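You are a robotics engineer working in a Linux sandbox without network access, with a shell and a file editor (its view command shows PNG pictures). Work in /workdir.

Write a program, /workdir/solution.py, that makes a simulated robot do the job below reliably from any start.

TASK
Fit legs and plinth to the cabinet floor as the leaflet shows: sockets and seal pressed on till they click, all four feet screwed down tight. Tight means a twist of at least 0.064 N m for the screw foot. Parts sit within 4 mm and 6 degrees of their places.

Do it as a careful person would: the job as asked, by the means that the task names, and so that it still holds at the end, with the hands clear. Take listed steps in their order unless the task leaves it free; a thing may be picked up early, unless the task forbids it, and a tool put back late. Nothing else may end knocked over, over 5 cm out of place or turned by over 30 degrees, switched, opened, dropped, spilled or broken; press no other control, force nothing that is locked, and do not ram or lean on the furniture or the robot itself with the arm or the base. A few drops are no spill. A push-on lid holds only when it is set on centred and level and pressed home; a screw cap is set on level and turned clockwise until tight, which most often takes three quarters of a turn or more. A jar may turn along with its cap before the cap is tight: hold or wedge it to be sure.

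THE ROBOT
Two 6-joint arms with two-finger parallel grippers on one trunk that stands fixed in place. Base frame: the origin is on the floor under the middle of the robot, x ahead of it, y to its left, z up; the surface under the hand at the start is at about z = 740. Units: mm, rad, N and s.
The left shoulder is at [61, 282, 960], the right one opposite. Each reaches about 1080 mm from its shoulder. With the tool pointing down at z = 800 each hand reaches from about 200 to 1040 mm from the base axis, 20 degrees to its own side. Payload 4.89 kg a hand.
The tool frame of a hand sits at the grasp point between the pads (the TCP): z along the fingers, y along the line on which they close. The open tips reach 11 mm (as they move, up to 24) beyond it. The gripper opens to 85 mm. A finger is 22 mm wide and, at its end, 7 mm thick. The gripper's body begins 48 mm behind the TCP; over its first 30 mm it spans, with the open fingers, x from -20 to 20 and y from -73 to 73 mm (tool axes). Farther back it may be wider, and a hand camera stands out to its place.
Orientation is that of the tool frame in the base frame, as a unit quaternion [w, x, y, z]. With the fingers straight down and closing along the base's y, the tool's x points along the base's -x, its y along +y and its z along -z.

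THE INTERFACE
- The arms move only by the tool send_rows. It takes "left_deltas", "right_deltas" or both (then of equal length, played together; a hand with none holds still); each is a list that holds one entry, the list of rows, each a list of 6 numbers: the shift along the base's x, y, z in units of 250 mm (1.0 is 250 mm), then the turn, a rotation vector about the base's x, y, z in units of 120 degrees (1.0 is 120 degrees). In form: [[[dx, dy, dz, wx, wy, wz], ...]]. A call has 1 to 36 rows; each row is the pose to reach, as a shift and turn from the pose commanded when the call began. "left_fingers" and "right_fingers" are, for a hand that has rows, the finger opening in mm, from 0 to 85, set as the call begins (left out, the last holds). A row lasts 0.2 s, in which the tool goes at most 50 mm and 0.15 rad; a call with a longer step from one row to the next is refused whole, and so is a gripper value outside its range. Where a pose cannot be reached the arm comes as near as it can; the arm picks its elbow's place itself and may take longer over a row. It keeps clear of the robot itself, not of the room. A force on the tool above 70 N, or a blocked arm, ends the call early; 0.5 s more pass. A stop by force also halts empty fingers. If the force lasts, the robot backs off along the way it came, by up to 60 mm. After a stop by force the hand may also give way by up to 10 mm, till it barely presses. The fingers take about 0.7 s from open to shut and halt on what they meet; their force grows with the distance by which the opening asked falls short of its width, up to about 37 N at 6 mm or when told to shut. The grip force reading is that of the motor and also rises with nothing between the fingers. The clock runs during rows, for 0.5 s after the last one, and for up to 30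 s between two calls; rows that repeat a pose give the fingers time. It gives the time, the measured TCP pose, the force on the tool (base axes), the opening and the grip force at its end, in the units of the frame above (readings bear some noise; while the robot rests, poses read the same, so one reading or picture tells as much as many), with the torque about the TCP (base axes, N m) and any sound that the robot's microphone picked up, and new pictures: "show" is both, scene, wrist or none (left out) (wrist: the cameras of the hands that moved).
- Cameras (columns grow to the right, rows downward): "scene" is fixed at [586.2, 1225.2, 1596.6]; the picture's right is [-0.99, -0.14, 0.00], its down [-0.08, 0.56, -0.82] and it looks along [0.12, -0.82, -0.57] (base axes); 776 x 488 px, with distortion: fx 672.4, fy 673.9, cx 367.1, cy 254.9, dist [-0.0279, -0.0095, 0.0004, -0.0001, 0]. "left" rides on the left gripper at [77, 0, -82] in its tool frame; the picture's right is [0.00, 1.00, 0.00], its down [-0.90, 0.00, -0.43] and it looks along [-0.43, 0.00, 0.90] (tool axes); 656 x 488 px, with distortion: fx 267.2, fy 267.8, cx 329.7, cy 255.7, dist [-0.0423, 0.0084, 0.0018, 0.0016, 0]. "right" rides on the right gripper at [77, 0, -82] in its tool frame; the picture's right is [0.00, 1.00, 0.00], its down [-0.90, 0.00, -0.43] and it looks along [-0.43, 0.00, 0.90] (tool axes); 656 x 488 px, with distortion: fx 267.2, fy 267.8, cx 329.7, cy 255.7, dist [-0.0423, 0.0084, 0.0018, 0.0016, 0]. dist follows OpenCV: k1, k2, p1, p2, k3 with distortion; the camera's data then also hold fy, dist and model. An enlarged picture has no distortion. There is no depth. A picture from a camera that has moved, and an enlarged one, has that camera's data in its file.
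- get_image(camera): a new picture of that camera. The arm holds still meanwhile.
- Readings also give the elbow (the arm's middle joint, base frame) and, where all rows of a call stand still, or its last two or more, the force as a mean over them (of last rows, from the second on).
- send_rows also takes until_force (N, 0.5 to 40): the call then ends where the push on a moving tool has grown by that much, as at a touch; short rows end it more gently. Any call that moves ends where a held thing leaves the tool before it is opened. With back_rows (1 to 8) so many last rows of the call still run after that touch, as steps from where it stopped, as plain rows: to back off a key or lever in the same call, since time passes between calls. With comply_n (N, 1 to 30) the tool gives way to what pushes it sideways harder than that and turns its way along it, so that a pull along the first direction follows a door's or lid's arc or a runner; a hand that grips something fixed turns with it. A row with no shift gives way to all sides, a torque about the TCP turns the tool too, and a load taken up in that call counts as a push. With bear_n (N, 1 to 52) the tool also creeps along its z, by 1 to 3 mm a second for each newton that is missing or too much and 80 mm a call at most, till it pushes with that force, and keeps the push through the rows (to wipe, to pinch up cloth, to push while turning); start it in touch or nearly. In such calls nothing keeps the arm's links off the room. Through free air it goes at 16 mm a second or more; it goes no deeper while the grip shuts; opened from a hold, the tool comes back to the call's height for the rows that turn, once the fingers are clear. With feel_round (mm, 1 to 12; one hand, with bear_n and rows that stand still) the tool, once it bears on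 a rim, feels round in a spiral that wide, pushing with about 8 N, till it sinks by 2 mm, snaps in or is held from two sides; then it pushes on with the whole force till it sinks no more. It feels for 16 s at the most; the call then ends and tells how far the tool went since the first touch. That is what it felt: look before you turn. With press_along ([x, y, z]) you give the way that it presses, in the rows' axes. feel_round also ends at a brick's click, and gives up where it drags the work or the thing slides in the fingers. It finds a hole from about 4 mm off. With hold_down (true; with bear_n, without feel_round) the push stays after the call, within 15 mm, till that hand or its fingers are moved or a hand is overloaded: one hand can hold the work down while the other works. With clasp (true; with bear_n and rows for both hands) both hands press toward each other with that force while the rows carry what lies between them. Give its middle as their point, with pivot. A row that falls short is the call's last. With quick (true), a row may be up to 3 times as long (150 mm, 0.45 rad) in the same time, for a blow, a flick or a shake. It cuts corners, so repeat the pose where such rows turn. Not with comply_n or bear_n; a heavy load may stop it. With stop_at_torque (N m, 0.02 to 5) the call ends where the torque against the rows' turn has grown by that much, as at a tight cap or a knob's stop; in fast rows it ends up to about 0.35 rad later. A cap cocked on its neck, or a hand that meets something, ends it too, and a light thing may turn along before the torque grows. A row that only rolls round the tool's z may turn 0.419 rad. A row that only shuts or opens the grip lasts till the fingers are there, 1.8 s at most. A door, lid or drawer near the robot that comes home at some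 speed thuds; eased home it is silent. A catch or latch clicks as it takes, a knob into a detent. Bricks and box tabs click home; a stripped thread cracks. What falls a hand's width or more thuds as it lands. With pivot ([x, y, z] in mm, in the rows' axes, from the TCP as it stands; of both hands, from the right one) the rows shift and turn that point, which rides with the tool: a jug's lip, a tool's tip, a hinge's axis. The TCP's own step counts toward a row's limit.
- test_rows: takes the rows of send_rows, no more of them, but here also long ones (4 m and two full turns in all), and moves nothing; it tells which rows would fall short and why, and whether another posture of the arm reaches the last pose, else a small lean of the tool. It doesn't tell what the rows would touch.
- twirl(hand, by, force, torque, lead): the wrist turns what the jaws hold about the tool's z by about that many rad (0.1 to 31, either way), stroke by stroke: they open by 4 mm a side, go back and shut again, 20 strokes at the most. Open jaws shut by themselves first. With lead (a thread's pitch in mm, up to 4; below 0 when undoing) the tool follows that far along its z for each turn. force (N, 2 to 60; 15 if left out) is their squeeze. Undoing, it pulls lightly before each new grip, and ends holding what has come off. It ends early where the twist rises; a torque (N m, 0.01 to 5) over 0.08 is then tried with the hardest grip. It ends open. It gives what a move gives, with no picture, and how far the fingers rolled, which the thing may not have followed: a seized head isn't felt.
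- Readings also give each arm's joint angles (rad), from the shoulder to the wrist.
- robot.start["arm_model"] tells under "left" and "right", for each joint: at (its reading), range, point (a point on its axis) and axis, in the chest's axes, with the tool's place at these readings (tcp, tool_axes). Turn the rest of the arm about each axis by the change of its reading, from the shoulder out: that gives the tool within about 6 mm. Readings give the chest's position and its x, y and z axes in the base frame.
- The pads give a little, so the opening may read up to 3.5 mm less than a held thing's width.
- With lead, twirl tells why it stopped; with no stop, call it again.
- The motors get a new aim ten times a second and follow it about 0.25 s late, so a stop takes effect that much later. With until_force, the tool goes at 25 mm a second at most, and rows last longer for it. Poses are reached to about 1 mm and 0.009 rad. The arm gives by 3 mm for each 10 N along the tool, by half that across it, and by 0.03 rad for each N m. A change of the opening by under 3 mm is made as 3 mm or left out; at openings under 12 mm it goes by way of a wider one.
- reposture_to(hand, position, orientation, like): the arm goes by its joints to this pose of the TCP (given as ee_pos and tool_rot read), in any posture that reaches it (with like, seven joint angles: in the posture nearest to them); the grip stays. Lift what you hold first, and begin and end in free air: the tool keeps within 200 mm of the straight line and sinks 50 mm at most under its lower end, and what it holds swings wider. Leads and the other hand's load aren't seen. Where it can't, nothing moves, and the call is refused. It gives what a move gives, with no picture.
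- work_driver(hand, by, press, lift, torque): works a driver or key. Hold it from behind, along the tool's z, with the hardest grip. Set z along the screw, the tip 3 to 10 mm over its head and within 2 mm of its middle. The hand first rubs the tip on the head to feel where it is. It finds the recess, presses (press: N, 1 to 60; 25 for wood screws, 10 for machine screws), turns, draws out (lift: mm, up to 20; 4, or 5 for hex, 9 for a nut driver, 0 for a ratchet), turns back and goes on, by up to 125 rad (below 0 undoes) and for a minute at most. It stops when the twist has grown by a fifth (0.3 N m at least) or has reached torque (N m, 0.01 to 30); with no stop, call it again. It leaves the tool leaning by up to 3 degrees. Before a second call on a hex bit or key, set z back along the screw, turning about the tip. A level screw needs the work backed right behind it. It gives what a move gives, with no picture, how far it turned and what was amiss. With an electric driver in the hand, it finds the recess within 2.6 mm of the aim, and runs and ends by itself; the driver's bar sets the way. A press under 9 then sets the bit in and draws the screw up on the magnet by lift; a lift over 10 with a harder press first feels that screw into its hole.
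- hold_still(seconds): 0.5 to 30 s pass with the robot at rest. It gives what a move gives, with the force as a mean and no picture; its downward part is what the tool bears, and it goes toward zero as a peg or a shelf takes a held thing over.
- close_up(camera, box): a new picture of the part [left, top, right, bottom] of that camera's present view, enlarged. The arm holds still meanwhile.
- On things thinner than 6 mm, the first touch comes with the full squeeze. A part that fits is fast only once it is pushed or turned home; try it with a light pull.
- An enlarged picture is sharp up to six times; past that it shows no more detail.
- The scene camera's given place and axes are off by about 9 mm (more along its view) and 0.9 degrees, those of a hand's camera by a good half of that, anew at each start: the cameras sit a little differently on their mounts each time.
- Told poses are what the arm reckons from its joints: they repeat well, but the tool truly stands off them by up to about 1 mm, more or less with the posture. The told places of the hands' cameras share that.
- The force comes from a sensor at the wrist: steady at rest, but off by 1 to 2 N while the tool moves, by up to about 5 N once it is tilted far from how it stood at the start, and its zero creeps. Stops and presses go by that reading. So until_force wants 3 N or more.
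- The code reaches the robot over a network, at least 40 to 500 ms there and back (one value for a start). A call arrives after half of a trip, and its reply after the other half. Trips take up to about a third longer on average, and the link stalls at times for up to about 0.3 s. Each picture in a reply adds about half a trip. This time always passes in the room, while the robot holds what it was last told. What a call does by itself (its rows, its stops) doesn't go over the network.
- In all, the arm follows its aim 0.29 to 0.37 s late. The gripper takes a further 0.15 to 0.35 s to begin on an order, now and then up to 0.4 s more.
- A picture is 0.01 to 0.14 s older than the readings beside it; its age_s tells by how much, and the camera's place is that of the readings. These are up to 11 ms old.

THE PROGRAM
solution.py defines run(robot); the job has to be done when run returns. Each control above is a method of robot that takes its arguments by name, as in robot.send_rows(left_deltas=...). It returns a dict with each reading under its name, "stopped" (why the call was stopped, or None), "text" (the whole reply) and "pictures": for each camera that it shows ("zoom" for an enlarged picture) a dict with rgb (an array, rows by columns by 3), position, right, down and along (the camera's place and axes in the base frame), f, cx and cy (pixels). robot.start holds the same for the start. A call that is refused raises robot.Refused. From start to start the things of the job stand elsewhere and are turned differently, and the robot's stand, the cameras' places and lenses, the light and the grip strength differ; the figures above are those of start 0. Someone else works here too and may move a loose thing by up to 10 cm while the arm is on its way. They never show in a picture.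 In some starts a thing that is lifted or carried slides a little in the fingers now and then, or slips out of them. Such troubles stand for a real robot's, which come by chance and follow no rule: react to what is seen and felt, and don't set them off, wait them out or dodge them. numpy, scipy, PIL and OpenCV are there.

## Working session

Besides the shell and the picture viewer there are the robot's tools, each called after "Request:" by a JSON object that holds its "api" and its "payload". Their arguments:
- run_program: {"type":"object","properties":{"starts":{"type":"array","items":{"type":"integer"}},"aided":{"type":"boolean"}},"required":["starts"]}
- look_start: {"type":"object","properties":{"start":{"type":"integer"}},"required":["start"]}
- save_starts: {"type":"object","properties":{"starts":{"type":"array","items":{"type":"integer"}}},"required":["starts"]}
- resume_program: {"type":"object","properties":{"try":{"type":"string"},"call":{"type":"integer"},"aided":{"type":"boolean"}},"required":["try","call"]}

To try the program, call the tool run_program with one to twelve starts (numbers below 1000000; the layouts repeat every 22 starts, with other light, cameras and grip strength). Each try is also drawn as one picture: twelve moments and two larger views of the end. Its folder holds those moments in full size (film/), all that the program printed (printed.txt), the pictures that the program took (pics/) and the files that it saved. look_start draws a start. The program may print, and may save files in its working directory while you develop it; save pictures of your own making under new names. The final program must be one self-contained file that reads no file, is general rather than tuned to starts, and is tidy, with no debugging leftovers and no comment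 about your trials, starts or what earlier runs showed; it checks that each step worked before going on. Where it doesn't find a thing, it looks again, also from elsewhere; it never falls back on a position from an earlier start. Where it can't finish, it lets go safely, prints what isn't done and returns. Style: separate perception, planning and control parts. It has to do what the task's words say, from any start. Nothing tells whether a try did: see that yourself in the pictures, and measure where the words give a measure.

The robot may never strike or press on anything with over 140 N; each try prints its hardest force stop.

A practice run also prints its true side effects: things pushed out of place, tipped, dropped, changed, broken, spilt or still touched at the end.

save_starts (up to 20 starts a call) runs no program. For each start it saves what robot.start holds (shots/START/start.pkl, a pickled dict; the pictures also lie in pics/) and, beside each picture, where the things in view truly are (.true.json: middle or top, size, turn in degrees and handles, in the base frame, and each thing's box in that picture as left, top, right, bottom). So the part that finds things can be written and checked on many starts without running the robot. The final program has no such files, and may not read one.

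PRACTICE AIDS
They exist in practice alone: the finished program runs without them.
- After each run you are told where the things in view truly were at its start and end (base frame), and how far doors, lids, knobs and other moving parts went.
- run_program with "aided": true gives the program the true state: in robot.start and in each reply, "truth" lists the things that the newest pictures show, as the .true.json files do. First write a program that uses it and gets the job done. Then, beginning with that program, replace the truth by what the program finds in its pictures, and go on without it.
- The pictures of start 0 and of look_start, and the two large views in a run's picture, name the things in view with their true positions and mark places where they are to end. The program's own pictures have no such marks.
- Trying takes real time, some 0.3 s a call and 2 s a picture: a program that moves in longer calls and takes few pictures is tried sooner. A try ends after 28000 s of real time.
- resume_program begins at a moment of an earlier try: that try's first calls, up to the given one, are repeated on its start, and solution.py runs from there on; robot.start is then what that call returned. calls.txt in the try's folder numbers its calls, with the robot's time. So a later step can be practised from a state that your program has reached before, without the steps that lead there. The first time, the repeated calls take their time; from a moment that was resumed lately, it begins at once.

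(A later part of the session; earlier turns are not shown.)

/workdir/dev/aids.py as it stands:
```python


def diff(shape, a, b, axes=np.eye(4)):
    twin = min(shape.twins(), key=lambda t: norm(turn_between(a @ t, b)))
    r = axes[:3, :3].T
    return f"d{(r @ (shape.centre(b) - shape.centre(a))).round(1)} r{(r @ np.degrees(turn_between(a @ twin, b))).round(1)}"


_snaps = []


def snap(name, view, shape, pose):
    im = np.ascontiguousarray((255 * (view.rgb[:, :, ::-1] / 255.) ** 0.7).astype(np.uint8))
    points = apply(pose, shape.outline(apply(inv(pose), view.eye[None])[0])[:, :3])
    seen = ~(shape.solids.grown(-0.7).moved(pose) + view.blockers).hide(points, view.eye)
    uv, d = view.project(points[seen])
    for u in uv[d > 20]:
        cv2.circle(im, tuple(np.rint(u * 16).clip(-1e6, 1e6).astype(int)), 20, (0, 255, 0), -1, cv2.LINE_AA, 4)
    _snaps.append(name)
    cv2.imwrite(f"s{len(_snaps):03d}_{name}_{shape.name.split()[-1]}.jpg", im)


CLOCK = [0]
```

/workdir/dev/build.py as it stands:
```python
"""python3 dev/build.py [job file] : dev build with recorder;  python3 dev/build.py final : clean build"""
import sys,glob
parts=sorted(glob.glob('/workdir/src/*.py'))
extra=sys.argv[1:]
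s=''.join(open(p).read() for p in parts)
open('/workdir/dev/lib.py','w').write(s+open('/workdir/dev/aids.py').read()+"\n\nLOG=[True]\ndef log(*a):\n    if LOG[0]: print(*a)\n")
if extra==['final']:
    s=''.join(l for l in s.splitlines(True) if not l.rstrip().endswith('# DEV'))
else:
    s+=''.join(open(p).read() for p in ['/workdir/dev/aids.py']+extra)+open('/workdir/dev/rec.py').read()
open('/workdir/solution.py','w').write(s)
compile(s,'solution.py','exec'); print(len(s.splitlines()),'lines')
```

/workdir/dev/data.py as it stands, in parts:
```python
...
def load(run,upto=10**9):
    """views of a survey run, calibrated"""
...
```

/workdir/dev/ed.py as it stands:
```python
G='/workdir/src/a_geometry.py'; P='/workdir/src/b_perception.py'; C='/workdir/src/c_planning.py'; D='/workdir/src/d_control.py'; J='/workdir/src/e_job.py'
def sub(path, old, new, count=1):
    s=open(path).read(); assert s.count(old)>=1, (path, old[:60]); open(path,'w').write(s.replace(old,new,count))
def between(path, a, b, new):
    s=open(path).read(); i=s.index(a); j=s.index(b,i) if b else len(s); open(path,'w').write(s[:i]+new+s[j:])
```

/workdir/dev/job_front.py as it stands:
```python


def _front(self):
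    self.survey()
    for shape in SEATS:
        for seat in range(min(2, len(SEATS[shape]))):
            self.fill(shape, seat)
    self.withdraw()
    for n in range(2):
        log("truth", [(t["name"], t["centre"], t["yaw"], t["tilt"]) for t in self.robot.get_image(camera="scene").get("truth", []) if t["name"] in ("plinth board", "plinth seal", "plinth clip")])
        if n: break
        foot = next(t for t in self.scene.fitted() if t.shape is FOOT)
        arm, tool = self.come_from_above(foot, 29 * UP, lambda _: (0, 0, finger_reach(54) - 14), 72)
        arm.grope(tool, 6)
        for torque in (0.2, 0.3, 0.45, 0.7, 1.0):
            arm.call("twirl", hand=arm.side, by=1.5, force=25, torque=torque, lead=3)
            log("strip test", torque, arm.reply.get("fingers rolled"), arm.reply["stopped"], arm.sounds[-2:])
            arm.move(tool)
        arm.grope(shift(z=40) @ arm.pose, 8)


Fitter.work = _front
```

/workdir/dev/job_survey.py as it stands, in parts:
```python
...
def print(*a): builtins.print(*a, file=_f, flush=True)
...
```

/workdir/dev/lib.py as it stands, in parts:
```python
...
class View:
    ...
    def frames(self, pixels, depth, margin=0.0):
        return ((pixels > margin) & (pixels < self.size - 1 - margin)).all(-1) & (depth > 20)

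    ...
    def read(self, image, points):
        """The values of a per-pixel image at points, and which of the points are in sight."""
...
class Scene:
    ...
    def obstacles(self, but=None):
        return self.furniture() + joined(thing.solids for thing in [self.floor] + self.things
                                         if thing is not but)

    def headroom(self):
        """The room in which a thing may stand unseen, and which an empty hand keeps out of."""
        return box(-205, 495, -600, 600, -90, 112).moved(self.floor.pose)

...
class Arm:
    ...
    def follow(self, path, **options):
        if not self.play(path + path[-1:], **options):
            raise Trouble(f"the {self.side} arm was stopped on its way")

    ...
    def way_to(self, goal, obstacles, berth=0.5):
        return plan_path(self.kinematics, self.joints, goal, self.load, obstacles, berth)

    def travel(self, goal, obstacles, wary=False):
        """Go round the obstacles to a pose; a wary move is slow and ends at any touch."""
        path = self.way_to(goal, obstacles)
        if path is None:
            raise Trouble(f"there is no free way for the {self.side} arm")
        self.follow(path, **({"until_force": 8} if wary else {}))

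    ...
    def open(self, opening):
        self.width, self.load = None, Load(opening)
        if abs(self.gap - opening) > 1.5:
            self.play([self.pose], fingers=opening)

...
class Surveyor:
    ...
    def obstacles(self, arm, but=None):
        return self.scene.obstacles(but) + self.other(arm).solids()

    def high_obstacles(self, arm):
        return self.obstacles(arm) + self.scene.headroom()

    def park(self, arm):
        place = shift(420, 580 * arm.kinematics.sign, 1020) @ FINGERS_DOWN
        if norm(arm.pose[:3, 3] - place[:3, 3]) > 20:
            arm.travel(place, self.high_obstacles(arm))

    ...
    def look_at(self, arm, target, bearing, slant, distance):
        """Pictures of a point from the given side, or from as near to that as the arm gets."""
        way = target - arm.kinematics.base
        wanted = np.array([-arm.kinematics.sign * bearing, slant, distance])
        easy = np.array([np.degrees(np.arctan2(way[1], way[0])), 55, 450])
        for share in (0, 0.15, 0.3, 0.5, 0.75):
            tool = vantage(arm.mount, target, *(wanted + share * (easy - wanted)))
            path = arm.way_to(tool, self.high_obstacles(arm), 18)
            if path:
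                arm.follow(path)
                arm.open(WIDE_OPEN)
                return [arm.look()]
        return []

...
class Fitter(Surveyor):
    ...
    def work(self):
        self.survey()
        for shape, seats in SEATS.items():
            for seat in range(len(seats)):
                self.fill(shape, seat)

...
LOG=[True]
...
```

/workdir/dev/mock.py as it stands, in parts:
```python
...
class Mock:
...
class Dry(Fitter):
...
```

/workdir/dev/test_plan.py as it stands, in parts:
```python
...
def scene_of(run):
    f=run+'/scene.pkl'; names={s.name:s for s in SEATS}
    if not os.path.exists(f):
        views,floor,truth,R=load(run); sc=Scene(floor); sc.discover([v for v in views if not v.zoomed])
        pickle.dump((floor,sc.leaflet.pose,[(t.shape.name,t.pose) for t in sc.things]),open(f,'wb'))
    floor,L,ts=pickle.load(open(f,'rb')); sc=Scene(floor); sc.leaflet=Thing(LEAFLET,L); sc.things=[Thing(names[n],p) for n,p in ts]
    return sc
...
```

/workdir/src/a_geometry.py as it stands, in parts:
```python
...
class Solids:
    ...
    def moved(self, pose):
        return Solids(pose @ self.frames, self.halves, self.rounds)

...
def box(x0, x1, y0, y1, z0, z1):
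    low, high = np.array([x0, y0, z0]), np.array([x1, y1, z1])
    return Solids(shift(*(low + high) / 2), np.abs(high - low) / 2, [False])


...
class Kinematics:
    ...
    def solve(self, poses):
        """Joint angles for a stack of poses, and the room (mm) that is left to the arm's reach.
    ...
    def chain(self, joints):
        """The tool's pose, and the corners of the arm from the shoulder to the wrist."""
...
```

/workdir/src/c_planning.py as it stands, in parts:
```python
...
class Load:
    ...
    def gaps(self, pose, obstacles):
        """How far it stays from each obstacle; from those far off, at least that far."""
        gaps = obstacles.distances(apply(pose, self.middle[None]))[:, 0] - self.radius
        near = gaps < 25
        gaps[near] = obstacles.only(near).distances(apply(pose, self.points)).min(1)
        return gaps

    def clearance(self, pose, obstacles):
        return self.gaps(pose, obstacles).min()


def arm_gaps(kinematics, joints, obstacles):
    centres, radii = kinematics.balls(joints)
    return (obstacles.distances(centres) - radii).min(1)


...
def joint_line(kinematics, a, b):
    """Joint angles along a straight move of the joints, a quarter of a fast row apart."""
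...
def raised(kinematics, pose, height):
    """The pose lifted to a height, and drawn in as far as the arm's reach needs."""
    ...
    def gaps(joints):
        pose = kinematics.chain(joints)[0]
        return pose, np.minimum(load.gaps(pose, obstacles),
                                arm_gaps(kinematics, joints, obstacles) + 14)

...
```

```bash
cd /workdir && cat > dev/dbg8.py <<'E'
from mock import *
orig=lib.plan_path
def dbg(k,start,goal,load,obs,berth=0.5):
    r=orig(k,start,goal,load,obs,berth)
    if r is None and berth<1:
        first=k.chain(start)[0]
        print('FAIL',start,first[:3,3],first[:3,2],goal[:3,3],goal[:3,2],k.solve(goal),load.clearance(first,obs),load.clearance(goal,obs),arm_gaps(k,start,obs).min())
        for rise in (0,100,280):
            vias=[raised(k,p,max(first[2,3],goal[2,3])+rise) for p in (first,goal)]
            print(rise,[None if v is None else v[:3,3] for v in vias])
        traceback.print_stack(limit=6); sys.exit()
    return r
lib.plan_path=dbg
run='runs/013_start27'
M=Mock(run); F=Dry(M); F.scene=scene_of(run); F.out=[]; lib.LOG[0]=False
F.work()
E
python3 dev/dbg8.py 2>&1 | cut -c1-250
```

```text
  File "/workdir/dev/mock.py", line 43, in pick
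    super().pick(tr)
  File "/workdir/dev/lib.py", line 1884, in pick
    self.reach(arm, thing.pose @ transfer.grasp @ shift(z=-APPROACH), transfer.openings[0])
  File "/workdir/dev/lib.py", line 1872, in reach
    arm.travel(over, self.high_obstacles(arm))
  File "/workdir/dev/lib.py", line 1606, in travel
    path = self.way_to(goal, obstacles)
  File "/workdir/dev/lib.py", line 1602, in way_to
    return plan_path(self.kinematics, self.joints, goal, self.load, obstacles, berth)
  File "/workdir/dev/dbg8.py", line 11, in dbg
    traceback.print_stack(limit=6); sys.exit()
FAIL [0.09 0.43 2.08 2.79 1.43 0.13] [613.32 202.61 826.67] [ 0.26 -0.16 -0.95] [734.84 185.87 924.28] [-0.64  0.07 -0.76] (array([0.14, 1.17, 0.27, 0.74, 1.55, 0.17]), array(7.18)) -39.79572780733906 17.29121337207141 78.80326655004305
0 [array([613.32, 202.61, 924.28]), array([734.84, 185.87, 924.28])]
100 [array([ 613.32,  202.61, 1024.28]), array([ 706.49,  195.7 , 1024.28])]
280 [array([ 613.32,  202.61, 1204.28]), array([ 583.68,  238.32, 1204.28])]
```

```bash
cd /workdir && python3 - <<'E'
s=open('dev/dbg8.py').read()
s=s.replace("            print(rise,[None if v is None else v[:3,3] for v in vias])","""            cs=[start,*(k.solve(v)[0] for v in vias),k.solve(goal)[0]]
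            for a,b in zip(cs,cs[1:]):
                J=joint_line(k,a,b)[::4]; G=np.array([load.gaps(k.chain(j)[0],obs) for j in J]); print(rise,G.min(1).round(),G.argmin(1),np.array([arm_gaps(k,j,obs).min() for j in J]).round())
        print(len(obs.halves),obs.frames[G.argmin(1)[0]],obs.halves[G.argmin(1)[0]],F.arms[1].pose[:3,3])""")
open('dev/dbg8.py','w').write(s)
E
python3 dev/dbg8.py 2>&1 | cut -c1-250 | tail -22
```

```text
  File "/workdir/dev/lib.py", line 1872, in reach
    arm.travel(over, self.high_obstacles(arm))
  File "/workdir/dev/lib.py", line 1606, in travel
    path = self.way_to(goal, obstacles)
  File "/workdir/dev/lib.py", line 1602, in way_to
    return plan_path(self.kinematics, self.joints, goal, self.load, obstacles, berth)
  File "/workdir/dev/dbg8.py", line 14, in dbg
    traceback.print_stack(limit=6); sys.exit()
FAIL [0.09 0.43 2.08 2.79 1.43 0.13] [613.32 202.61 826.67] [ 0.26 -0.16 -0.95] [734.84 185.87 924.28] [-0.64  0.07 -0.76] (array([0.14, 1.17, 0.27, 0.74, 1.55, 0.17]), array(7.18)) -39.79572780733906 17.29121337207141 78.80326655004305
0 [-40. -38.  -4.] [110 110 110] [ 79. 117. 156.]
0 [15. 15. 15. 14. 13. 14. 14. 16.] [110 110 110 110 110 110 110 110] [175. 177. 179. 177. 172. 164. 155. 143.]
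0 [17.] [110] [137.]
100 [-40. -40.  -4.  36.  57.  96.] [110 110 110 110 110 110] [ 79. 116. 155. 195. 235. 275.]
100 [ 96. 106. 112. 116. 116. 114. 110. 103.] [110 110 110 110 110 110 110 110] [275. 284. 289. 289. 285. 276. 263. 246.]
100 [100.  60.  38.] [110 110 110] [237. 197. 157.]
280 [-40. -43.  -6.  34.  55.  96. 138. 178. 218. 257.] [110 110 110 110 110 110 110 110 110 110] [ 79. 113. 152. 193. 233. 275. 316. 356. 388. 389.]
280 [276. 276. 277. 277. 277. 278. 278. 279.] [110 110 110 110 110 110 110 110] [390. 387. 386. 388. 392. 398. 405. 411.]
280 [280. 248. 214. 180. 144. 106.  68.  29.] [110 110 110 110 110 110 110 110] [409. 385. 352. 317. 281. 244. 206. 166.]
111 [[  1.    -0.     0.   940.  ]
 [  0.     1.     0.   -29.03]
 [  0.     0.     1.   779.3 ]
 [  0.     0.     0.     1.  ]] [350. 600. 101.] [ 420. -580. 1020.]
```

```bash
cd /workdir/dev && python3 - <<'E'
from ed import *
sub(P,'return box(-205, 495, -600, 600, -90, 112).moved(self.floor.pose)','return box(-400, 700, -800, 800, -400, 112).moved(self.floor.pose)')
sub(J,'''    def high_obstacles(self, arm):
        return self.obstacles(arm) + self.scene.headroom()
''','''    def fly(self, arm, goal):
        """Take an empty hand to a pose, if it can be done high over all that may have moved."""
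        path = arm.way_to(goal, self.obstacles(arm) + self.scene.headroom())
        if path:
            arm.follow(path)
        else:
            arm.travel(goal, self.obstacles(arm))
''')
sub(J,'arm.travel(place, self.high_obstacles(arm))','self.fly(arm, place)')
sub(J,'arm.travel(over, self.high_obstacles(arm))','self.fly(arm, over)')
sub(J,'arm.way_to(tool, self.high_obstacles(arm), 18)','arm.way_to(tool, self.obstacles(arm) + self.scene.headroom(), 18)')
E
cd /workdir; python3 dev/build.py dev/job_front.py; export OMP_NUM_THREADS=1 OPENBLAS_NUM_THREADS=1; (timeout 550 python3 dev/mock.py runs/013_start2[27] > /tmp/m1.txt 2>&1 & timeout 550 python3 dev/mock.py runs/013_start28 > /tmp/m2.txt 2>&1; wait); cat /tmp/m1.txt /tmp/m2.txt
```

```text
2240 lines
start22 [795. -31.] cpu 17s sim 782s [] cr0:0 cl0:0 cr0:0 cl0:0 tl20:1 tl10:0 tl60:6 tl75:8 cr10:4 cr10:8 fr0:0 ^r0 fr10:0 ^l0 fr0:0 ^r0 fr0:0 ^l0 v85 v85 or20x-22:1 sr30x4:2 v92 ^r9
start27 [795. -29.] cpu 17s sim 879s [] cr0:0 cl0:0 cl0:0 cl10:1 tl20:3 tl40:4 tl105:13>90 tl50:5 tl105:15>90 tl50:5 cr0:4 cl0:4 fr0:0 ^r0 fl10:0 ^l0 fr0:0 ^r0 fr0:0 ^l0 v85 v85 or20x-22:1 sr30x4:3 v84 ^r9
start28 [845. 170.] cpu 31s sim 849s [] cl0:0 cl0:0 cl0:0 cl10:1 tl10:0 tl0:0 tl0:0 tl0:0 cl10:4 cr20:11>0 cl0:4 fl10:0 ^l1 fl0:0 ^l0 fl0:0 ^l0 fl10:0 ^l0 or30x-23:8>0 v85 v85 ol40x4:2 sl50x53:12 v14 ^l9
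```

```bash
cd /workdir && python3 dev/build.py dev/job_front.py
```

```text
2240 lines
```

Request:
{"api": "run_program", "payload": {"starts": [22,23,28,31], "aided": true}}

```text
start 22: the program ran to its end; ended at 978 s after 397 calls; force stops 1, the hardest at 70 N; side effects: none; picture: runs/015_start22/film.png
truly, at the start (base frame, mm): leg tube middle [856.0, 477.0, 756.0], turned -177.0 degrees; leg tube middle [974.0, 470.0, 756.0], turned 163.0 degrees; leg tube middle [807.0, 232.0, 802.0], turned -71.0 degrees; leg tube middle [929.0, 188.0, 802.0], turned -38.0 degrees; plinth clip middle [778.0, 178.0, 764.0], turned -90.0 degrees; plinth clip middle [948.0, -314.0, 764.0], turned 45.0 degrees; plinth board middle [795.0, -434.0, 813.0], turned 180.0 degrees; leg socket middle [670.0, 370.0, 774.0], turned -90.0 degrees; screw foot middle [690.0, -238.0, 769.0], turned -90.0 degrees; leg socket middle [648.0, 267.0, 774.0], turned -167.0 degrees; screw foot middle [690.0, -324.0, 769.0], turned -90.0 degrees; leg socket middle [773.0, 308.0, 774.0], turned 131.0 degrees; screw foot middle [785.0, -238.0, 769.0], turned -90.0 degrees; leg socket middle [678.0, 181.0, 772.0], turned 71.0 degrees; screw foot middle [765.0, -324.0, 769.0], turned 165.0 degrees; plinth seal middle [795.0, -385.0, 766.0], turned 0.0 degrees
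truly, at the end (base frame, mm): leg tube middle [856.0, 477.0, 756.0], turned -177.0 degrees; leg tube middle [974.0, 470.0, 756.0], turned 163.0 degrees; leg tube middle [839.0, -129.0, 828.0], turned -92.0 degrees; leg tube middle [840.0, 70.0, 828.0], turned -92.0 degrees; plinth clip middle [852.0, -130.0, 812.0], turned -91.0 degrees; plinth clip middle [853.0, 70.0, 812.0], turned -91.0 degrees; plinth board middle [892.0, -29.0, 827.0], turned -90.0 degrees; leg socket middle [670.0, 370.0, 774.0], turned -90.0 degrees; screw foot middle [839.0, -129.0, 873.0], turned -92.0 degrees; leg socket middle [839.0, -130.0, 780.0], turned 90.0 degrees; screw foot middle [690.0, -324.0, 769.0], turned -90.0 degrees; leg socket middle [773.0, 308.0, 774.0], turned 131.0 degrees; screw foot middle [840.0, 70.0, 873.0], turned -62.0 degrees; leg socket middle [840.0, 70.0, 780.0], turned 90.0 degrees; screw foot middle [765.0, -324.0, 769.0], turned 165.0 degrees; plinth seal middle [906.0, -29.0, 881.0], turned -90.0 degrees
leg socket 1: the leg socket is not where it was thought to be
Not done: leg socket 3, leg socket 4, leg tube 3, leg tube 4, screw foot 3, screw foot 4
[dev] real 1852 s (robot 1794, cpu 44), sim 978 s, calls 397, pictures 97

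start 23: the program ran to its end; ended at 1127 s after 420 calls; force stops 0; side effects: none; picture: runs/015_start23/film.png
truly, at the start (base frame, mm): leg tube middle [641.0, 287.0, 802.0], turned -66.0 degrees; leg tube middle [921.0, 465.0, 805.0], turned -90.0 degrees; leg tube middle [758.0, 329.0, 802.0], turned -91.0 degrees; leg tube middle [972.0, 577.0, 756.0], turned 173.0 degrees; plinth clip middle [778.0, 278.0, 764.0], turned -90.0 degrees; plinth clip middle [965.0, -184.0, 763.0], turned 102.0 degrees; plinth board middle [795.0, -334.0, 813.0], turned 180.0 degrees; leg socket middle [670.0, 470.0, 774.0], turned -90.0 degrees; screw foot middle [690.0, -138.0, 769.0], turned -90.0 degrees; leg socket middle [670.0, 370.0, 774.0], turned -90.0 degrees; screw foot middle [631.0, -215.0, 769.0], turned 161.0 degrees; leg socket middle [778.0, 417.0, 774.0], turned 167.0 degrees; screw foot middle [869.0, -190.0, 769.0], turned -9.0 degrees; leg socket middle [949.0, 312.0, 772.0], turned -109.0 degrees; screw foot middle [792.0, -165.0, 769.0], turned -92.0 degrees; plinth seal middle [795.0, -285.0, 766.0], turned 0.0 degrees
truly, at the end (base frame, mm): leg tube middle [838.0, -31.0, 828.0], turned -90.0 degrees; leg tube middle [840.0, 169.0, 828.0], turned -92.0 degrees; leg tube middle [758.0, 329.0, 802.0], turned -91.0 degrees; leg tube middle [972.0, 577.0, 756.0], turned 173.0 degrees; plinth clip middle [852.0, -31.0, 812.0], turned -91.0 degrees; plinth clip middle [853.0, 169.0, 812.0], turned -92.0 degrees; plinth board middle [892.0, 68.0, 827.0], turned -90.0 degrees; leg socket middle [839.0, -30.0, 780.0], turned -90.0 degrees; screw foot middle [838.0, -31.0, 873.0], turned -90.0 degrees; screw foot middle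 [840.0, 169.0, 873.0], turned -171.0 degrees; leg socket middle [779.0, 417.0, 774.0], turned 167.0 degrees; screw foot middle [869.0, -191.0, 769.0], turned -9.0 degrees; leg socket middle [840.0, 169.0, 780.0], turned -90.0 degrees; screw foot middle [792.0, -166.0, 769.0], turned -92.0 degrees; plinth seal middle [906.0, 68.0, 881.0], turned -90.0 degrees
Not done: leg socket 3, leg socket 4, leg tube 3, leg tube 4, screw foot 3, screw foot 4
[dev] real 2168 s (robot 2108, cpu 47), sim 1126 s, calls 420, pictures 94

start 28: the program ran to its end; ended at 1523 s after 734 calls; force stops 1, the hardest at 119 N; side effects: none; picture: runs/015_start28/film.png
truly, at the start (base frame, mm): leg tube middle [849.0, 454.0, 802.0], turned -8.0 degrees; leg tube middle [876.0, 366.0, 802.0], turned -167.0 degrees; leg tube middle [802.0, 608.0, 802.0], turned -74.0 degrees; leg tube middle [844.0, 504.0, 802.0], turned 101.0 degrees; plinth clip middle [797.0, 388.0, 764.0], turned 114.0 degrees; plinth clip middle [949.0, -80.0, 764.0], turned 101.0 degrees; plinth board middle [845.0, -234.0, 813.0], turned 180.0 degrees; leg socket middle [721.0, 637.0, 760.0], turned -9.0 degrees; screw foot middle [740.0, -38.0, 769.0], turned -90.0 degrees; leg socket middle [658.0, 533.0, 765.0], turned -146.0 degrees; screw foot middle [740.0, -124.0, 769.0], turned -90.0 degrees; leg socket middle [974.0, 376.0, 772.0], turned -45.0 degrees; screw foot middle [835.0, -38.0, 769.0], turned -90.0 degrees; leg socket middle [704.0, 367.0, 772.0], turned 11.0 degrees; screw foot middle [835.0, -124.0, 769.0], turned -90.0 degrees; plinth seal middle [845.0, -185.0, 766.0], turned 0.0 degrees
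truly, at the end (base frame, mm): leg tube middle [849.0, 454.0, 802.0], turned -8.0 degrees; leg tube middle [889.0, 69.0, 828.0], turned 180.0 degrees; leg tube middle [890.0, 270.0, 828.0], turned -90.0 degrees; leg tube middle [844.0, 504.0, 802.0], turned 101.0 degrees; plinth clip middle [901.0, 70.0, 812.0], turned -87.0 degrees; plinth clip middle [903.0, 270.0, 812.0], turned -89.0 degrees; plinth board middle [1013.0, 161.0, 782.0], turned -96.0 degrees; leg socket middle [890.0, 269.0, 780.0], turned -90.0 degrees; screw foot middle [890.0, 270.0, 873.0], turned -60.0 degrees; leg socket middle [657.0, 533.0, 765.0], turned -145.0 degrees; screw foot middle [740.0, -124.0, 769.0], turned -90.0 degrees; leg socket middle [974.0, 376.0, 772.0], turned -45.0 degrees; screw foot middle [889.0, 69.0, 873.0], turned -91.0 degrees; leg socket middle [888.0, 69.0, 780.0], turned -90.0 degrees; screw foot middle [835.0, -124.0, 769.0], turned -90.0 degrees; plinth seal middle [845.0, -185.0, 766.0], turned 0.0 degrees
plinth board 1: the left arm was stopped on its way
While setting down: there is no free way for the left arm
plinth board 1: no plinth board is to be found
plinth board 1: no plinth board is to be found
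plinth board 1: no plinth board is to be found
plinth board 1: no plinth board is to be found
plinth board 1: no plinth board is to be found
plinth board 1: no plinth board is to be found
plinth board 1: no plinth board is to be found
plinth board 1: no plinth board is to be found
plinth board 1: no plinth board is to be found
plinth board 1: no plinth board is to be found
plinth board 1: no plinth board is to be found
plinth board 1: no plinth board is to be found
Stopped: a plinth board could not be fitted
Not done: leg socket 3, leg socket 4, leg tube 3, leg tube 4, screw foot 3, screw foot 4, plinth board 1, plinth seal 1
[dev] real 2513 s (robot 2250, cpu 249), sim 1523 s, calls 734, pictures 263

start 31: the program ran to its end; ended at 1034 s after 412 calls; force stops 0; side effects: none; picture: runs/015_start31/film.png
truly, at the start (base frame, mm): leg tube middle [828.0, 481.0, 756.0], turned -179.0 degrees; leg tube middle [987.0, 226.0, 802.0], turned -57.0 degrees; leg tube middle [998.0, 486.0, 756.0], turned -3.0 degrees; leg tube middle [939.0, 157.0, 802.0], turned 41.0 degrees; plinth clip middle [750.0, 172.0, 764.0], turned 122.0 degrees; plinth clip middle [985.0, -321.0, 764.0], turned 171.0 degrees; plinth board middle [845.0, -434.0, 813.0], turned -180.0 degrees; leg socket middle [663.0, 407.0, 760.0], turned 65.0 degrees; screw foot middle [740.0, -238.0, 769.0], turned -90.0 degrees; leg socket middle [720.0, 270.0, 774.0], turned -90.0 degrees; screw foot middle [740.0, -324.0, 769.0], turned -90.0 degrees; leg socket middle [764.0, 372.0, 772.0], turned 90.0 degrees; screw foot middle [836.0, -253.0, 769.0], turned 99.0 degrees; leg socket middle [815.0, 261.0, 774.0], turned -31.0 degrees; screw foot middle [835.0, -324.0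, 769.0], turned -90.0 degrees; plinth seal middle [845.0, -385.0, 766.0], turned 0.0 degrees
truly, at the end (base frame, mm): leg tube middle [891.0, 71.0, 828.0], turned 90.0 degrees; leg tube middle [987.0, 226.0, 802.0], turned -57.0 degrees; leg tube middle [998.0, 486.0, 756.0], turned -3.0 degrees; leg tube middle [891.0, -129.0, 828.0], turned -1.0 degrees; plinth clip middle [903.0, 71.0, 812.0], turned -89.0 degrees; plinth clip middle [903.0, -128.0, 812.0], turned -90.0 degrees; plinth board middle [941.0, -28.0, 827.0], turned -90.0 degrees; leg socket middle [663.0, 407.0, 760.0], turned 65.0 degrees; screw foot middle [890.0, -128.0, 873.0], turned -92.0 degrees; leg socket middle [891.0, -129.0, 780.0], turned -90.0 degrees; screw foot middle [740.0, -324.0, 769.0], turned -90.0 degrees; leg socket middle [764.0, 372.0, 772.0], turned 90.0 degrees; screw foot middle [891.0, 71.0, 873.0], turned 69.0 degrees; leg socket middle [891.0, 71.0, 780.0], turned -90.0 degrees; screw foot middle [835.0, -324.0, 769.0], turned -90.0 degrees; plinth seal middle [955.0, -28.0, 881.0], turned 90.0 degrees
Not done: leg socket 3, leg socket 4, leg tube 3, leg tube 4, screw foot 3, screw foot 4
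[dev] real 2027 s (robot 1950, cpu 61), sim 1034 s, calls 412, pictures 97
```

```bash
cd /workdir; grep -v "found\|stopped in row .* changed" runs/015_start22/dev.txt | cut -c1-190
```

```text
calibrated right 5 [-2.23  2.23 -6.36] [795.1  -30.89 770.22]
calibrated left 5 [-3.33 -3.03 -7.68] [794.3  -30.35 768.26]
leg socket 0 [73 s]: right from [678. 181. 770.] tilt 0 cost 0.0 
  inspect q 0.06/229 d[-0.2  0.1 -0. ] r[-0.1 -0.3 -0.2]
TROUBLE the leg socket is not where it was thought to be 110.3
  search [678. 181. 770.] ['leg socket']
leg socket 0 [136 s]: right from [648. 267. 772.] tilt 0 cost 0.1 
  inspect q 0.76/231 d[0.3 0.2 1.2] r[0.2 0.7 0.4]
  at grasp [-0.1 -0.  -0.3]
  lifted 43.7 [ 0.6 -0.2 -1.2]
  in hand q 0.86/200 d[-0.  -0.1 -1. ] r[-1.7 -0.1 -0.6]
  host q 0.72/24 d[ 0.8 -0.7  0.1] r[-0.  -0.   0.1]
  touch h 9.3 [0.3 0.4] [ 0.4  0.8 -0.6]
    ! ['heard: snap']
  press h 1.8 [0.2 0.6] [-12.7  -4.3  36.6]
  unloaded h 2.2 [0.5 0.5] [-0.6 -0.4  2.9]
  inspect q 0.85/231 d[-0.3 -0.3 -0. ] r[-0.1  0.4  0.1]
  off seat d[ 1.3 -0.4  2.2] r[0.1 0.4 0.1]
leg socket 1 [196 s]: left from [710. 207. 770.] tilt 0 cost 0.0 
  inspect q 0.78/214 d[0.5 1.  0.4] r[-0.1  0.1 -0.1]
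  at grasp [-0.1  0.2  0.2]
  lifted 44.0 [ 0.1  0.3 -0.9]
  in hand q 0.77/174 d[-0.4  1.2 -0.3] r[ 0.  -0.2  0.1]
  host q 0.81/22 d[0.1 0.4 0.1] r[ 0. -0.  0.]
  touch h 7.7 [ 0.5 -0. ] [ 0.2  0.  -0.2]
    ! ['heard: snap', 'stopped in row 6 (left hand): the force on the tool passed its limit at 70 N (the readings are from after the stop); the commanded']
  press h 0.1 [ 0.7 -0.1] [-5.1  2.2 17.1]
  unloaded h 0.1 [ 0.7 -0.1] [-3.  -0.7  2.6]
  inspect q 0.70/214 d[-1.3  0.9  0. ] r[-0.1  0.4 -0. ]
  off seat d[-0.5  1.2  0.1] r[-0.1  0.5 -0.1]
leg tube 0 [243 s]: left from [807. 232. 801.] tilt 20 cost 0.6 
  inspect q 0.78/187 d[ 0.1  0.7 -0. ] r[-0.1 -0.2 -0.1]
  at grasp [ 0.3 -0.4 -0.4]
  lifted 31.4 [-1.5 -0.7 -0.8]
  in hand q 0.78/123 d[-0.3  0.1  0.2] r[0.1 0.1 0.2]
  host q 0.78/199 d[ 0.5  1.4 -0.1] r[-0.1  0.3  0.4]
  touch h 0.5 [-0.2  0.1] [-0.3 -0.9  1.2]
  inspect q 0.80/127 d[-1.1  0.9  0.1] r[ 0.1  0.9 -0. ]
  off seat d[-0.7  2.4  0.7] r[-0.2  0.7  0.6]
leg tube 1 [283 s]: left from [929. 188. 800.] tilt 10 cost 0.2 
  inspect q 0.72/183 d[-0.5  0.3  0.2] r[-0.   0.3  0.1]
  at grasp [ 0.1 -0.1 -0.5]
  lifted 31.8 [-0.7 -0.6 -0.7]
  in hand q 0.74/169 d[-0.1 -0.1  0.2] r[-0.3 -0.2 -0.2]
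  host q 0.77/210 d[-0.2  1.  -0. ] r[ 0.4  0.6 -0.1]
  touch h -0.1 [ 0.1 -0.1] [-0.  -0.1  3. ]
  inspect q 0.85/127 d[-0.9  1.   0.7] r[0.3 0.6 0.2]
  off seat d[-0.7  1.7  0.6] r[ 0.2  0.4 -0.2]
plinth clip 0 [318 s]: right from [778. 178. 763.] tilt 10 cost 3.5 
  inspect q 0.89/171 d[0.9 0.1 0.9] r[0.3 0.5 1.4]
  at grasp [-0.2 -0.2 -0.4]
  lifted 40.3 [ 0.  -0.6 -1. ]
  in hand q 0.86/148 d[ 0.2 -0.2 -0.2] r[-0.1  0.3 -0.4]
  host q 0.82/110 d[0.9 1.  1. ] r[-0.4  0.5 -0. ]
  touch h 1.7 [0.2 0. ] [-0.1  0.2  0.1]
  inspect q 0.90/78 d[-0.1  0.1  2. ] r[-0.4  0.4 -0. ]
  off seat d[1.2 1.5 2. ] r[-0.4  0.4 -0.1]
plinth clip 1 [374 s]: right from [ 948. -315.  764.] tilt 20 cost 6.4 
  inspect q 0.91/148 d[-0.1 -0.6  0. ] r[-0.1 -0.2 -0.3]
  at grasp [-0.6  0.2  0.7]
  lifted 40.3 [ 0.8 -0.6 -0.9]
  in hand q 0.88/149 d[0.8 0.4 0.2] r[ 0.2 -0.5  0.2]
  host q 0.81/30 d[-0.1  0.3  0.3] r[-0. -0.  0.]
  touch h -1.9 [0.7 0.6] [-0.8  0.5 -0.1]
  inspect q 0.83/107 d[-0.6 -0.2  0.9] r[ 0.2 -0.3 -0.7]
  off seat d[-0.8  0.1  0.9] r[ 0.2 -0.3 -0.7]
screw foot 0 [422 s]: right from [ 690. -239.  769.] tilt 0 cost 0.0 
  inspect q 0.79/105 d[0.6 0.5 0.1] r[-0.4  0.1  0. ]
  at grasp [ 0.7 -0.8 -0.2]
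  lifted 53.3 [ 0.4  0.  -0.5]
  in hand q 0.74/101 d[ 0.3 -0.8 -0.1] r[ 0.2 -0.1  0. ]
  host q 0.78/88 d[1.2 1.6 0.8] r[-0.3  0.5 -0. ]
  touch h 2.4 [-0.5 -0.8] [0.1 0.2 1. ]
  inspect q 0.81/104 d[ 0.8  1.2 -0.9] r[-0.6  0.5 -0. ]
  from above right 0
  inspect q 0.81/106 d[-0.1 -0.1 -0.1] r[ 0.  -0.1  0. ]
  twirl 6.30 [-0.3 -1.  -2. ] [ 0.01 -0.12 -0.12] 500.5 ['stopped', 'text', 'clock', 'chest position', 'chest axes', 'stops so far', 'fingers rolled', 'strokes', 'truth', 'pictures']
  twirl 6.30 [-0.2 -0.6 -5. ] [ 0.01 -0.42 -0.1 ] 533.2 
  twirl 6.30 [-0.4 -0.3 -8.2] [ 0.13 -0.3   0.1 ] 565.9 
    ! ['fingers rolled: 0.017', 'strokes: 2', 'stopped: the twist at the wrist rose to the torque asked for']
  twirl 0.02 [ 0.7 -0.1 -8.3] [-0.11 -0.17 -0.62] 581.3 
  inspect q 0.81/105 d[-2.  -0.7  0.1] r[ 0.1 -0.5  0. ]
  off seat d[-0.3  1.5  1.5] r[-0.4 -0.   0. ]
screw foot 1 [590 s]: right from [ 785. -239.  768.] tilt 10 cost 0.2 
  inspect q 0.80/112 d[0.8 0.1 0.8] r[-0.4 -0.4  0. ]
  at grasp [-1.  -0.3  0.3]
  lifted 53.6 [ 0.  -0.4 -1.3]
  in hand q 0.70/122 d[ 0.1 -0.3 -0.3] r[ 0.1  0.2 -0. ]
  host q 0.85/94 d[0.8 0.2 1. ] r[-0.1  0.1  0. ]
  touch h 1.8 [-0.3 -0.1] [ 0.1 -0.2  1.1]
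  inspect q 0.72/112 d[ 0.6  0.3 -0.1] r[-0.   0.1 -0. ]
  from above left 0
  inspect q 0.76/107 d[-0.7  0.2 -2. ] r[ 0.1 -0.  -0. ]
  twirl 6.30 [-1.2 -0.3 -2.9] [ 0.66 -0.54 -0.57] 673.7 ['stopped', 'text', 'clock', 'chest position', 'chest axes', 'stops so far', 'fingers rolled', 'strokes', 'truth', 'pictures']
  twirl 6.30 [-0.1 -1.  -5.2] [ 0.4  -0.25 -1.04] 707.5 
  twirl 6.30 [-0.5 -0.9 -8.2] [ 0.03  0.01 -0.56] 740.5 
    ! ['fingers rolled: 0.017', 'strokes: 2', 'stopped: the twist at the wrist rose to the torque asked for']
  twirl 0.02 [-0.3 -0.8 -7.7] [ 0.47  0.18 -0.55] 755.8 
  inspect q 0.77/107 d[-0.  -0.3 -0.5] r[ 0.2 -0.2 -0. ]
  off seat d[ 0.4  0.3 -0.5] r[-0.   0.1  0.1]
plinth board 0 [764 s]: right from [ 795. -435.  814.] tilt 20 cost 1.0 
  host q 0.85/155 d[0.3 0.6 0.9] r[-0.2 -0.  -0.7]
  host q 0.82/142 d[-0.8  1.7  1.1] r[-0.4 -0.1 -1.2]
  inspect q 0.82/261 d[-0.   0.2  0.7] r[-0.   0.1  0.1]
  at grasp [ 0.1  0.8 -0.1]
  lifted 15.9 [-0.4 -0.5 -5.4]
  in hand q 0.78/100 d[0.6 1.1 0.1] r[0.1 0.2 0. ]
  touch h 2.3 [ 0.9 -0.1] [-0.1 -0.5  1.5]
  inspect q 0.80/260 d[-0.6  0.3  0.4] r[-0.1 -0.4  0.1]
  off seat d[-0.1  0.8  2.7] r[-0.1 -0.3 -0.1]
plinth seal 0 [814 s]: right from [ 795. -386.  766.] tilt 20 cost 2.7 
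  inspect q 0.95/128 d[-0.   0.2  0.4] r[-0.  0.  0.]
  at grasp [ 0.8 -0.3  0.1]
  lifted 22.9 [ 0.9  0.4 -0.7]
  in hand q 0.89/80 d[ 0.1 -0.6 -0.3] r[-0.2  0.4 -0. ]
  host q 0.73/260 d[0.5 1.4 0.2] r[0.  0.  0.1]
  touch h 3.8 [0.1 0.5] [-0.7 -0.2  2. ]
    ! ['heard: snap']
  press h -6.6 [ 0.3 -0.1] [-4.2 -1.4 36.3]
  unloaded h -6.5 [1.  0.3] [-0.1  0.  -1.4]
  inspect q 0.81/122 d[-0.8 -0.1  5. ] r[ 1.1 -0.4  0.1]
  off seat d[ 0.6  1.7 -1.3] r[ 1.6 -0.4  0.4]
truth [('plinth clip', [853.0, -130.0, 812.0], -90.0, 0), ('plinth clip', [853.0, 70.0, 812.0], -91.0, 0), ('plinth board', [892.0, -29.0, 827.0], -90.0, 0), ('plinth seal', [906.0, -29.0, 8
  from above right 0
  inspect q 0.74/106 d[0.3 1.3 1.5] r[-0.3  0.1  0. ]
    ! ['fingers rolled: 0.017', 'strokes: 2', 'stopped: the twist at the wrist rose to the torque asked for']
strip test 0.2 0.017 the twist at the wrist rose to the torque asked for ['heard: snap']
    ! ['fingers rolled: 0.017', 'strokes: 2', 'stopped: the twist at the wrist rose to the torque asked for']
strip test 0.3 0.017 the twist at the wrist rose to the torque asked for ['heard: snap']
    ! ['fingers rolled: 0.017', 'strokes: 2', 'stopped: the twist at the wrist rose to the torque asked for']
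strip test 0.45 0.017 the twist at the wrist rose to the torque asked for ['heard: snap']
    ! ['fingers rolled: 0.105', 'strokes: 2', 'stopped: the twist at the wrist rose to the torque asked for']
strip test 0.7 0.105 the twist at the wrist rose to the torque asked for ['heard: snap']
    ! ['fingers rolled: 0.105', 'strokes: 2', 'stopped: the twist at the wrist rose to the torque asked for']
strip test 1.0 0.105 the twist at the wrist rose to the torque asked for ['heard: snap']
truth [('plinth clip', [852.0, -130.0, 812.0], -91.0, 0), ('plinth clip', [853.0, 70.0, 812.0], -91.0, 0), ('plinth board', [892.0, -29.0, 827.0], -90.0, 0), ('plinth seal', [906.0, -29.0, 8
```

```bash
cd /workdir && sed -n '/plinth board 0/,$p' runs/015_start28/dev.txt | cut -c1-200 | head -48; for s in 23 31; do echo == $s; sed -n '/screw foot 1/,$p' runs/015_start$s/dev.txt | grep -v "stopped in row .* changed" | cut -c1-170; done
```

```text
plinth board 0 [733 s]: right from [ 844. -234.  814.] tilt 10 cost 7.3 rest
  inspect q 0.81/273 d[-0.   0.3  0.4] r[0.1 0.  0. ]
  at grasp [0.2 0.3 0.3]
  lifted 16.1 [-0.5 -0.1 -4.9]
  in hand q 0.83/101 d[-1.2  0.5 -0.3] r[ 0.6 -0.8  0.1]
    ! ["stopped in row 6 (right hand): the force on the tool changed by as much as was asked; the commanded pose now lies on the row's lin"]
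  inspect q 0.75/251 d[-0.3  0.3  0.5] r[-1.  -0.5  0.4]
plinth board 0 [769 s]: left from [725. 171. 829.] tilt 40 cost 2.1 
  host q 0.85/158 d[ 0.2 -0.5  0.2] r[-0.  -0.1 -2. ]
  host q 0.85/156 d[-1.2 -0.4  0.1] r[-0.1 -0.1 -0.2]
  inspect q 0.67/255 d[ 0.9  0.4 -0.9] r[ 1.1 -0.2  0.1]
  at grasp [ 0.  -0.2 -0.1]
  lifted 16.1 [ 0.1  0.8 -5.2]
  slid? q 0.67/193 d[ 3.9 -1.7 -4.6] r[ 0.1  4.2 -0.4]
  in hand q 0.69/195 d[ 4.3 -1.4 -4.9] r[ 0.1  3.8 -0.4]
    ! ['stopped in row 3 (left hand): the force on the tool passed its limit at 119 N (the readings are from after the stop); the commande']
TROUBLE the left arm was stopped on its way 808.9
    ! ["stopped in row 2 (left hand): the force on the tool changed by as much as was asked; the commanded pose now lies on the row's line"]
    ! ['left hand out of reach, approached as far as the arm can: row 11 (row 11: joint 3 at its end (1 is at the shoulder); short by 6.0 ']
  search [943. 179. 897.] ['plinth board']
  survey ['plinth board']
TROUBLE no plinth board is to be found 882.0
  survey ['plinth board']
TROUBLE no plinth board is to be found 938.2
  survey ['plinth board']
TROUBLE no plinth board is to be found 995.3
  survey ['plinth board']
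TROUBLE no plinth board is to be found 1051.7
  survey ['plinth board']
TROUBLE no plinth board is to be found 1108.1
  survey ['plinth board']
TROUBLE no plinth board is to be found 1167.2
  survey ['plinth board']
TROUBLE no plinth board is to be found 1224.0
  survey ['plinth board']
TROUBLE no plinth board is to be found 1280.8
  survey ['plinth board']
TROUBLE no plinth board is to be found 1337.6
  survey ['plinth board']
TROUBLE no plinth board is to be found 1393.8
  survey ['plinth board']
TROUBLE no plinth board is to be found 1450.0
  survey ['plinth board']
TROUBLE no plinth board is to be found 1505.0
== 23
screw foot 1 [710 s]: left from [ 631. -215.  769.] tilt 0 cost 0.0 
  inspect q 0.69/104 d[-0.1 -1.  -0.8] r[ 0.3  0.1 -0. ]
  at grasp [ 0.7 -0.   1.3]
  lifted 53.5 [ 0.9 -0.5 -0.6]
  in hand q 0.76/103 d[ 0.1 -0.7  0.5] r[-0.1 -0.1  0. ]
  host q 0.76/72 d[-0.4 -0.4  0.3] r[0.1 0.1 0. ]
  touch h -0.1 [ 0.4 -0.2] [0.2 0.7 1.5]
  inspect q 0.76/103 d[-0.1  0.2 -0.3] r[-0.1 -0.   0. ]
  from above left 0
  inspect q 0.76/104 d[ 0.1 -0.2  0.1] r[-0.  -0.1 -0. ]
  twirl 6.30 [-0.4  1.4 -1.7] [ 0.35 -0.55  0.38] 798.2 ['stopped', 'text', 'clock', 'chest position', 'chest axes', 'fingers rolled', 'strokes', 'truth', 'pictures']
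  twirl 6.30 [ 0.3  1.1 -5.2] [ 0.36 -0.75 -0.29] 832.2 
  twirl 6.30 [-0.6  1.2 -7.8] [ 0.21 -0.18  0.23] 866.0 
    ! ['fingers rolled: 0.0', 'strokes: 2', 'stopped: the twist at the wrist rose to the torque asked for']
  twirl 0.00 [ 0.9  0.6 -8. ] [-0.16  0.2   0.47] 881.7 
  inspect q 0.78/104 d[ 0.2  0.4 -0.3] r[-0.2 -0.   0. ]
  off seat d[ 0.3 -0.1 -0.3] r[-0.1  0.2 -0.2]
plinth board 0 [891 s]: right from [ 796. -335.  813.] tilt 30 cost 4.1 
  host q 0.81/152 d[-0.2  1.4  1. ] r[-0.1 -0.1 -2.1]
  host q 0.83/149 d[-1.9  1.   0.9] r[-0.2  0.1 -0.9]
  inspect q 0.78/308 d[-0.   0.3  0.2] r[ 0.2 -0.  -0. ]
  at grasp [-0.3 -0.3 -0. ]
  lifted 16.0 [-1.  -1.6 -3.5]
  in hand q 0.66/100 d[ 0.4 -0.8 -0.8] r[ 0.2  0.3 -0.1]
  touch h 2.0 [ 0.  -0.3] [0.3 0.3 2.6]
  inspect q 0.74/312 d[ 0.2 -0.8 -0.2] r[-0.3  0.2 -0.1]
  off seat d[-0.7 -0.6  2. ] r[-0.   0.1 -0.6]
plinth seal 0 [947 s]: left from [ 795. -286.  766.] tilt 40 cost 3.7 
  inspect q 0.96/124 d[-0.  -0.8 -0.3] r[ 0.1 -0.2  0.2]
  at grasp [-0.2 -0.4  0.8]
  lifted 23.2 [ 1.8  1.8 -3.7]
  in hand q 0.90/53 d[ 0.2 -0.3  0.2] r[ 0.  -0.2 -0. ]
  host q 0.75/104 d[-0.6 -0.5 -0.1] r[-0.   0.  -0.4]
  touch h 2.0 [-0.7 -0. ] [-0.6 -0.2  1.3]
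    ! ['heard: snap']
  press h -1.1 [0.7 0.7] [-4.9  0.7 37.5]
  unloaded h -1.0 [0.2 0.2] [0.4 2.4 2.4]
  inspect q 0.92/123 d[-0.1 -0.1  1.8] r[ 0.4 -0.1 -0.2]
  off seat d[-0.3 -0.7  1. ] r[-0.1 -0.3 -0.3]
truth [('plinth clip', [852.0, -31.0, 812.0], -91.0, 0), ('plinth clip', [853.0, 169.0, 812.0], -92.0, 0), ('plinth board', [892.0, 69.0, 827.0], -90.0, 0), ('plinth seal
  from above right 0
  inspect q 0.72/104 d[-0.8  1.   1.1] r[-0.1  0.1  0. ]
    ! ['fingers rolled: 0.017', 'strokes: 2', 'stopped: the twist at the wrist rose to the torque asked for']
strip test 0.2 0.017 the twist at the wrist rose to the torque asked for []
    ! ['fingers rolled: 0.017', 'strokes: 2', 'stopped: the twist at the wrist rose to the torque asked for']
strip test 0.3 0.017 the twist at the wrist rose to the torque asked for []
    ! ['fingers rolled: 0.017', 'strokes: 2', 'stopped: the twist at the wrist rose to the torque asked for']
strip test 0.45 0.017 the twist at the wrist rose to the torque asked for []
    ! ['fingers rolled: 0.017', 'strokes: 2', 'stopped: the twist at the wrist rose to the torque asked for']
strip test 0.7 0.017 the twist at the wrist rose to the torque asked for []
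    ! ['fingers rolled: 0.087', 'strokes: 2', 'stopped: the twist at the wrist rose to the torque asked for']
strip test 1.0 0.087 the twist at the wrist rose to the torque asked for []
truth [('plinth clip', [852.0, -31.0, 812.0], -91.0, 0), ('plinth clip', [853.0, 169.0, 812.0], -92.0, 0), ('plinth board', [892.0, 68.0, 827.0], -90.0, 0), ('plinth seal
== 31
screw foot 1 [635 s]: right from [ 837. -252.  769.] tilt 20 cost 0.9 
  inspect q 0.77/124 d[-0.3  0.3 -0.3] r[-0.2 -0.5  0. ]
  at grasp [ 0.1 -0.2 -0.4]
  lifted 53.2 [ 1.3 -0.1 -0.7]
  in hand q 0.76/124 d[ 0.2 -0.5 -0.3] r[ 0.  -0.4 -0. ]
  host q 0.85/82 d[1.2 1.1 0.9] r[ 0.1  0.  -0. ]
  touch h 1.1 [-0.  -0.2] [ 0.4 -0.6  1.8]
  inspect q 0.85/124 d[ 1.   0.7 -0.6] r[-0.   0.4 -0. ]
  from above left 1
   watch leg tube [988. 227. 802.] 0.36/232
  inspect q 0.81/109 d[-0.2 -0.8 -0.7] r[ 0.3 -0.  -0. ]
  twirl 6.30 [-2.6  1.2 -2. ] [-0.27 -0.3   0.72] 719.9 ['stopped', 'text', 'clock', 'chest position', 'chest axes', 'fingers rolled', 'strokes', 'truth', 'pictures']
  twirl 6.30 [-2.1  0.6 -4.9] [-0.05 -0.36  0.44] 753.4 
  twirl 6.30 [-2.6  1.2 -7.6] [-0.05 -0.05  0.72] 788.4 
    ! ['fingers rolled: 0.0', 'strokes: 2', 'stopped: the twist at the wrist rose to the torque asked for']
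  twirl 0.00 [ 0.2 -0.  -8.4] [ 0.13 -0.55  0.36] 804.8 
  inspect q 0.82/109 d[-0.2  0.1 -0.4] r[-0.  -0.1 -0. ]
  off seat d[ 1.9  0.9 -0.4] r[0.1 0.1 0.1]
plinth board 0 [813 s]: right from [ 846. -433.  813.] tilt 30 cost 6.4 
  host q 0.80/148 d[-0.2  1.8  0.7] r[-0.  -0.  -0.8]
  host q 0.81/147 d[1.1 2.2 0.7] r[-0.1 -0.1 -0.4]
  inspect q 0.83/243 d[-0.7  0.1  0.1] r[-0.2 -0.2  0.1]
  at grasp [-0.4 -0.3 -0.2]
  lifted 16.0 [ 1.5  0.3 -5.2]
  in hand q 0.81/40 d[ 0.4 -0.5  0.3] r[-0.2 -0.1 -0.4]
  touch h -0.4 [ 0.3 -0.2] [-0.3 -0.5  3.2]
  inspect q 0.71/237 d[ 0.7 -0.3  0.7] r[-0.2  0.  -0.2]
  off seat d[0.5 1.3 1.1] r[ 0.  -4.2 -0.6]
plinth seal 0 [862 s]: right from [ 846. -384.  766.] tilt 50 cost 7.8 
  inspect q 0.84/85 d[ 0.4 -0.   0.2] r[ 0.2 -0.5 -0. ]
  at grasp [0.4 0.1 0.6]
  lifted 23.2 [ 2.2 -0.3 -3.1]
  slid? q 0.51/21 d[ 0.4 -1.5  0.3] r[ 1.5  1.2 -0.4]
  in hand q 0.44/24 d[-0.  -0.2 -0. ] r[-0.1  0.7 -0.3]
  host q 0.64/66 d[-3.7 -0.5  0.1] r[-0.  -0.  -0.3]
  touch h 3.0 [ 0.9 -0.1] [ 1.  -0.3  0.2]
  press h 1.9 [ 1.5 -0.4] [ 0.7 -0.5 37. ]
  unloaded h 2.2 [0.8 0.6] [ 1.8 -0.8  2.9]
    ! ['heard: snap', 'stopped in row 12 (right hand): it sank and bears again, or is held from two sides; the commanded pose is now the measured one']
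  feel h 2.2 [2.6 3. ] [ 2.4 -0.7  7.3]
  unloaded h 2.2 [2.6 2.9] [0.8 1.8 1.9]
  inspect q 0.89/69 d[-0.1 -0.1 -1.1] r[-0.3 -0.4  0. ]
  off seat d[-1.3  2.4  1.6] r[ 0.3 -0.6 -0.2]
truth [('plinth clip', [903.0, 71.0, 812.0], -89.0, 0), ('plinth clip', [903.0, -129.0, 812.0], -92.0, 0), ('plinth board', [941.0, -28.0, 827.0], -90.0, 0), ('plinth sea
  from above right 0
  inspect q 0.73/105 d[-0.1  2.1  0.8] r[-0.  -0.1 -0. ]
    ! ['fingers rolled: 0.017', 'strokes: 2', 'stopped: the twist at the wrist rose to the torque asked for']
strip test 0.2 0.017 the twist at the wrist rose to the torque asked for ['heard: snap']
    ! ['fingers rolled: 0.017', 'strokes: 2', 'stopped: the twist at the wrist rose to the torque asked for']
strip test 0.3 0.017 the twist at the wrist rose to the torque asked for ['heard: snap']
    ! ['fingers rolled: 0.0', 'strokes: 2', 'stopped: the twist at the wrist rose to the torque asked for']
strip test 0.45 0.0 the twist at the wrist rose to the torque asked for ['heard: snap']
    ! ['fingers rolled: 0.087', 'strokes: 2', 'stopped: the twist at the wrist rose to the torque asked for']
strip test 0.7 0.087 the twist at the wrist rose to the torque asked for ['heard: snap']
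    ! ['fingers rolled: 0.07', 'strokes: 2', 'stopped: the twist at the wrist rose to the torque asked for']
strip test 1.0 0.07 the twist at the wrist rose to the torque asked for ['heard: snap']
truth [('plinth clip', [903.0, 71.0, 812.0], -89.0, 0), ('plinth clip', [903.0, -128.0, 812.0], -90.0, 0), ('plinth board', [941.0, -28.0, 827.0], -90.0, 0), ('plinth sea
```

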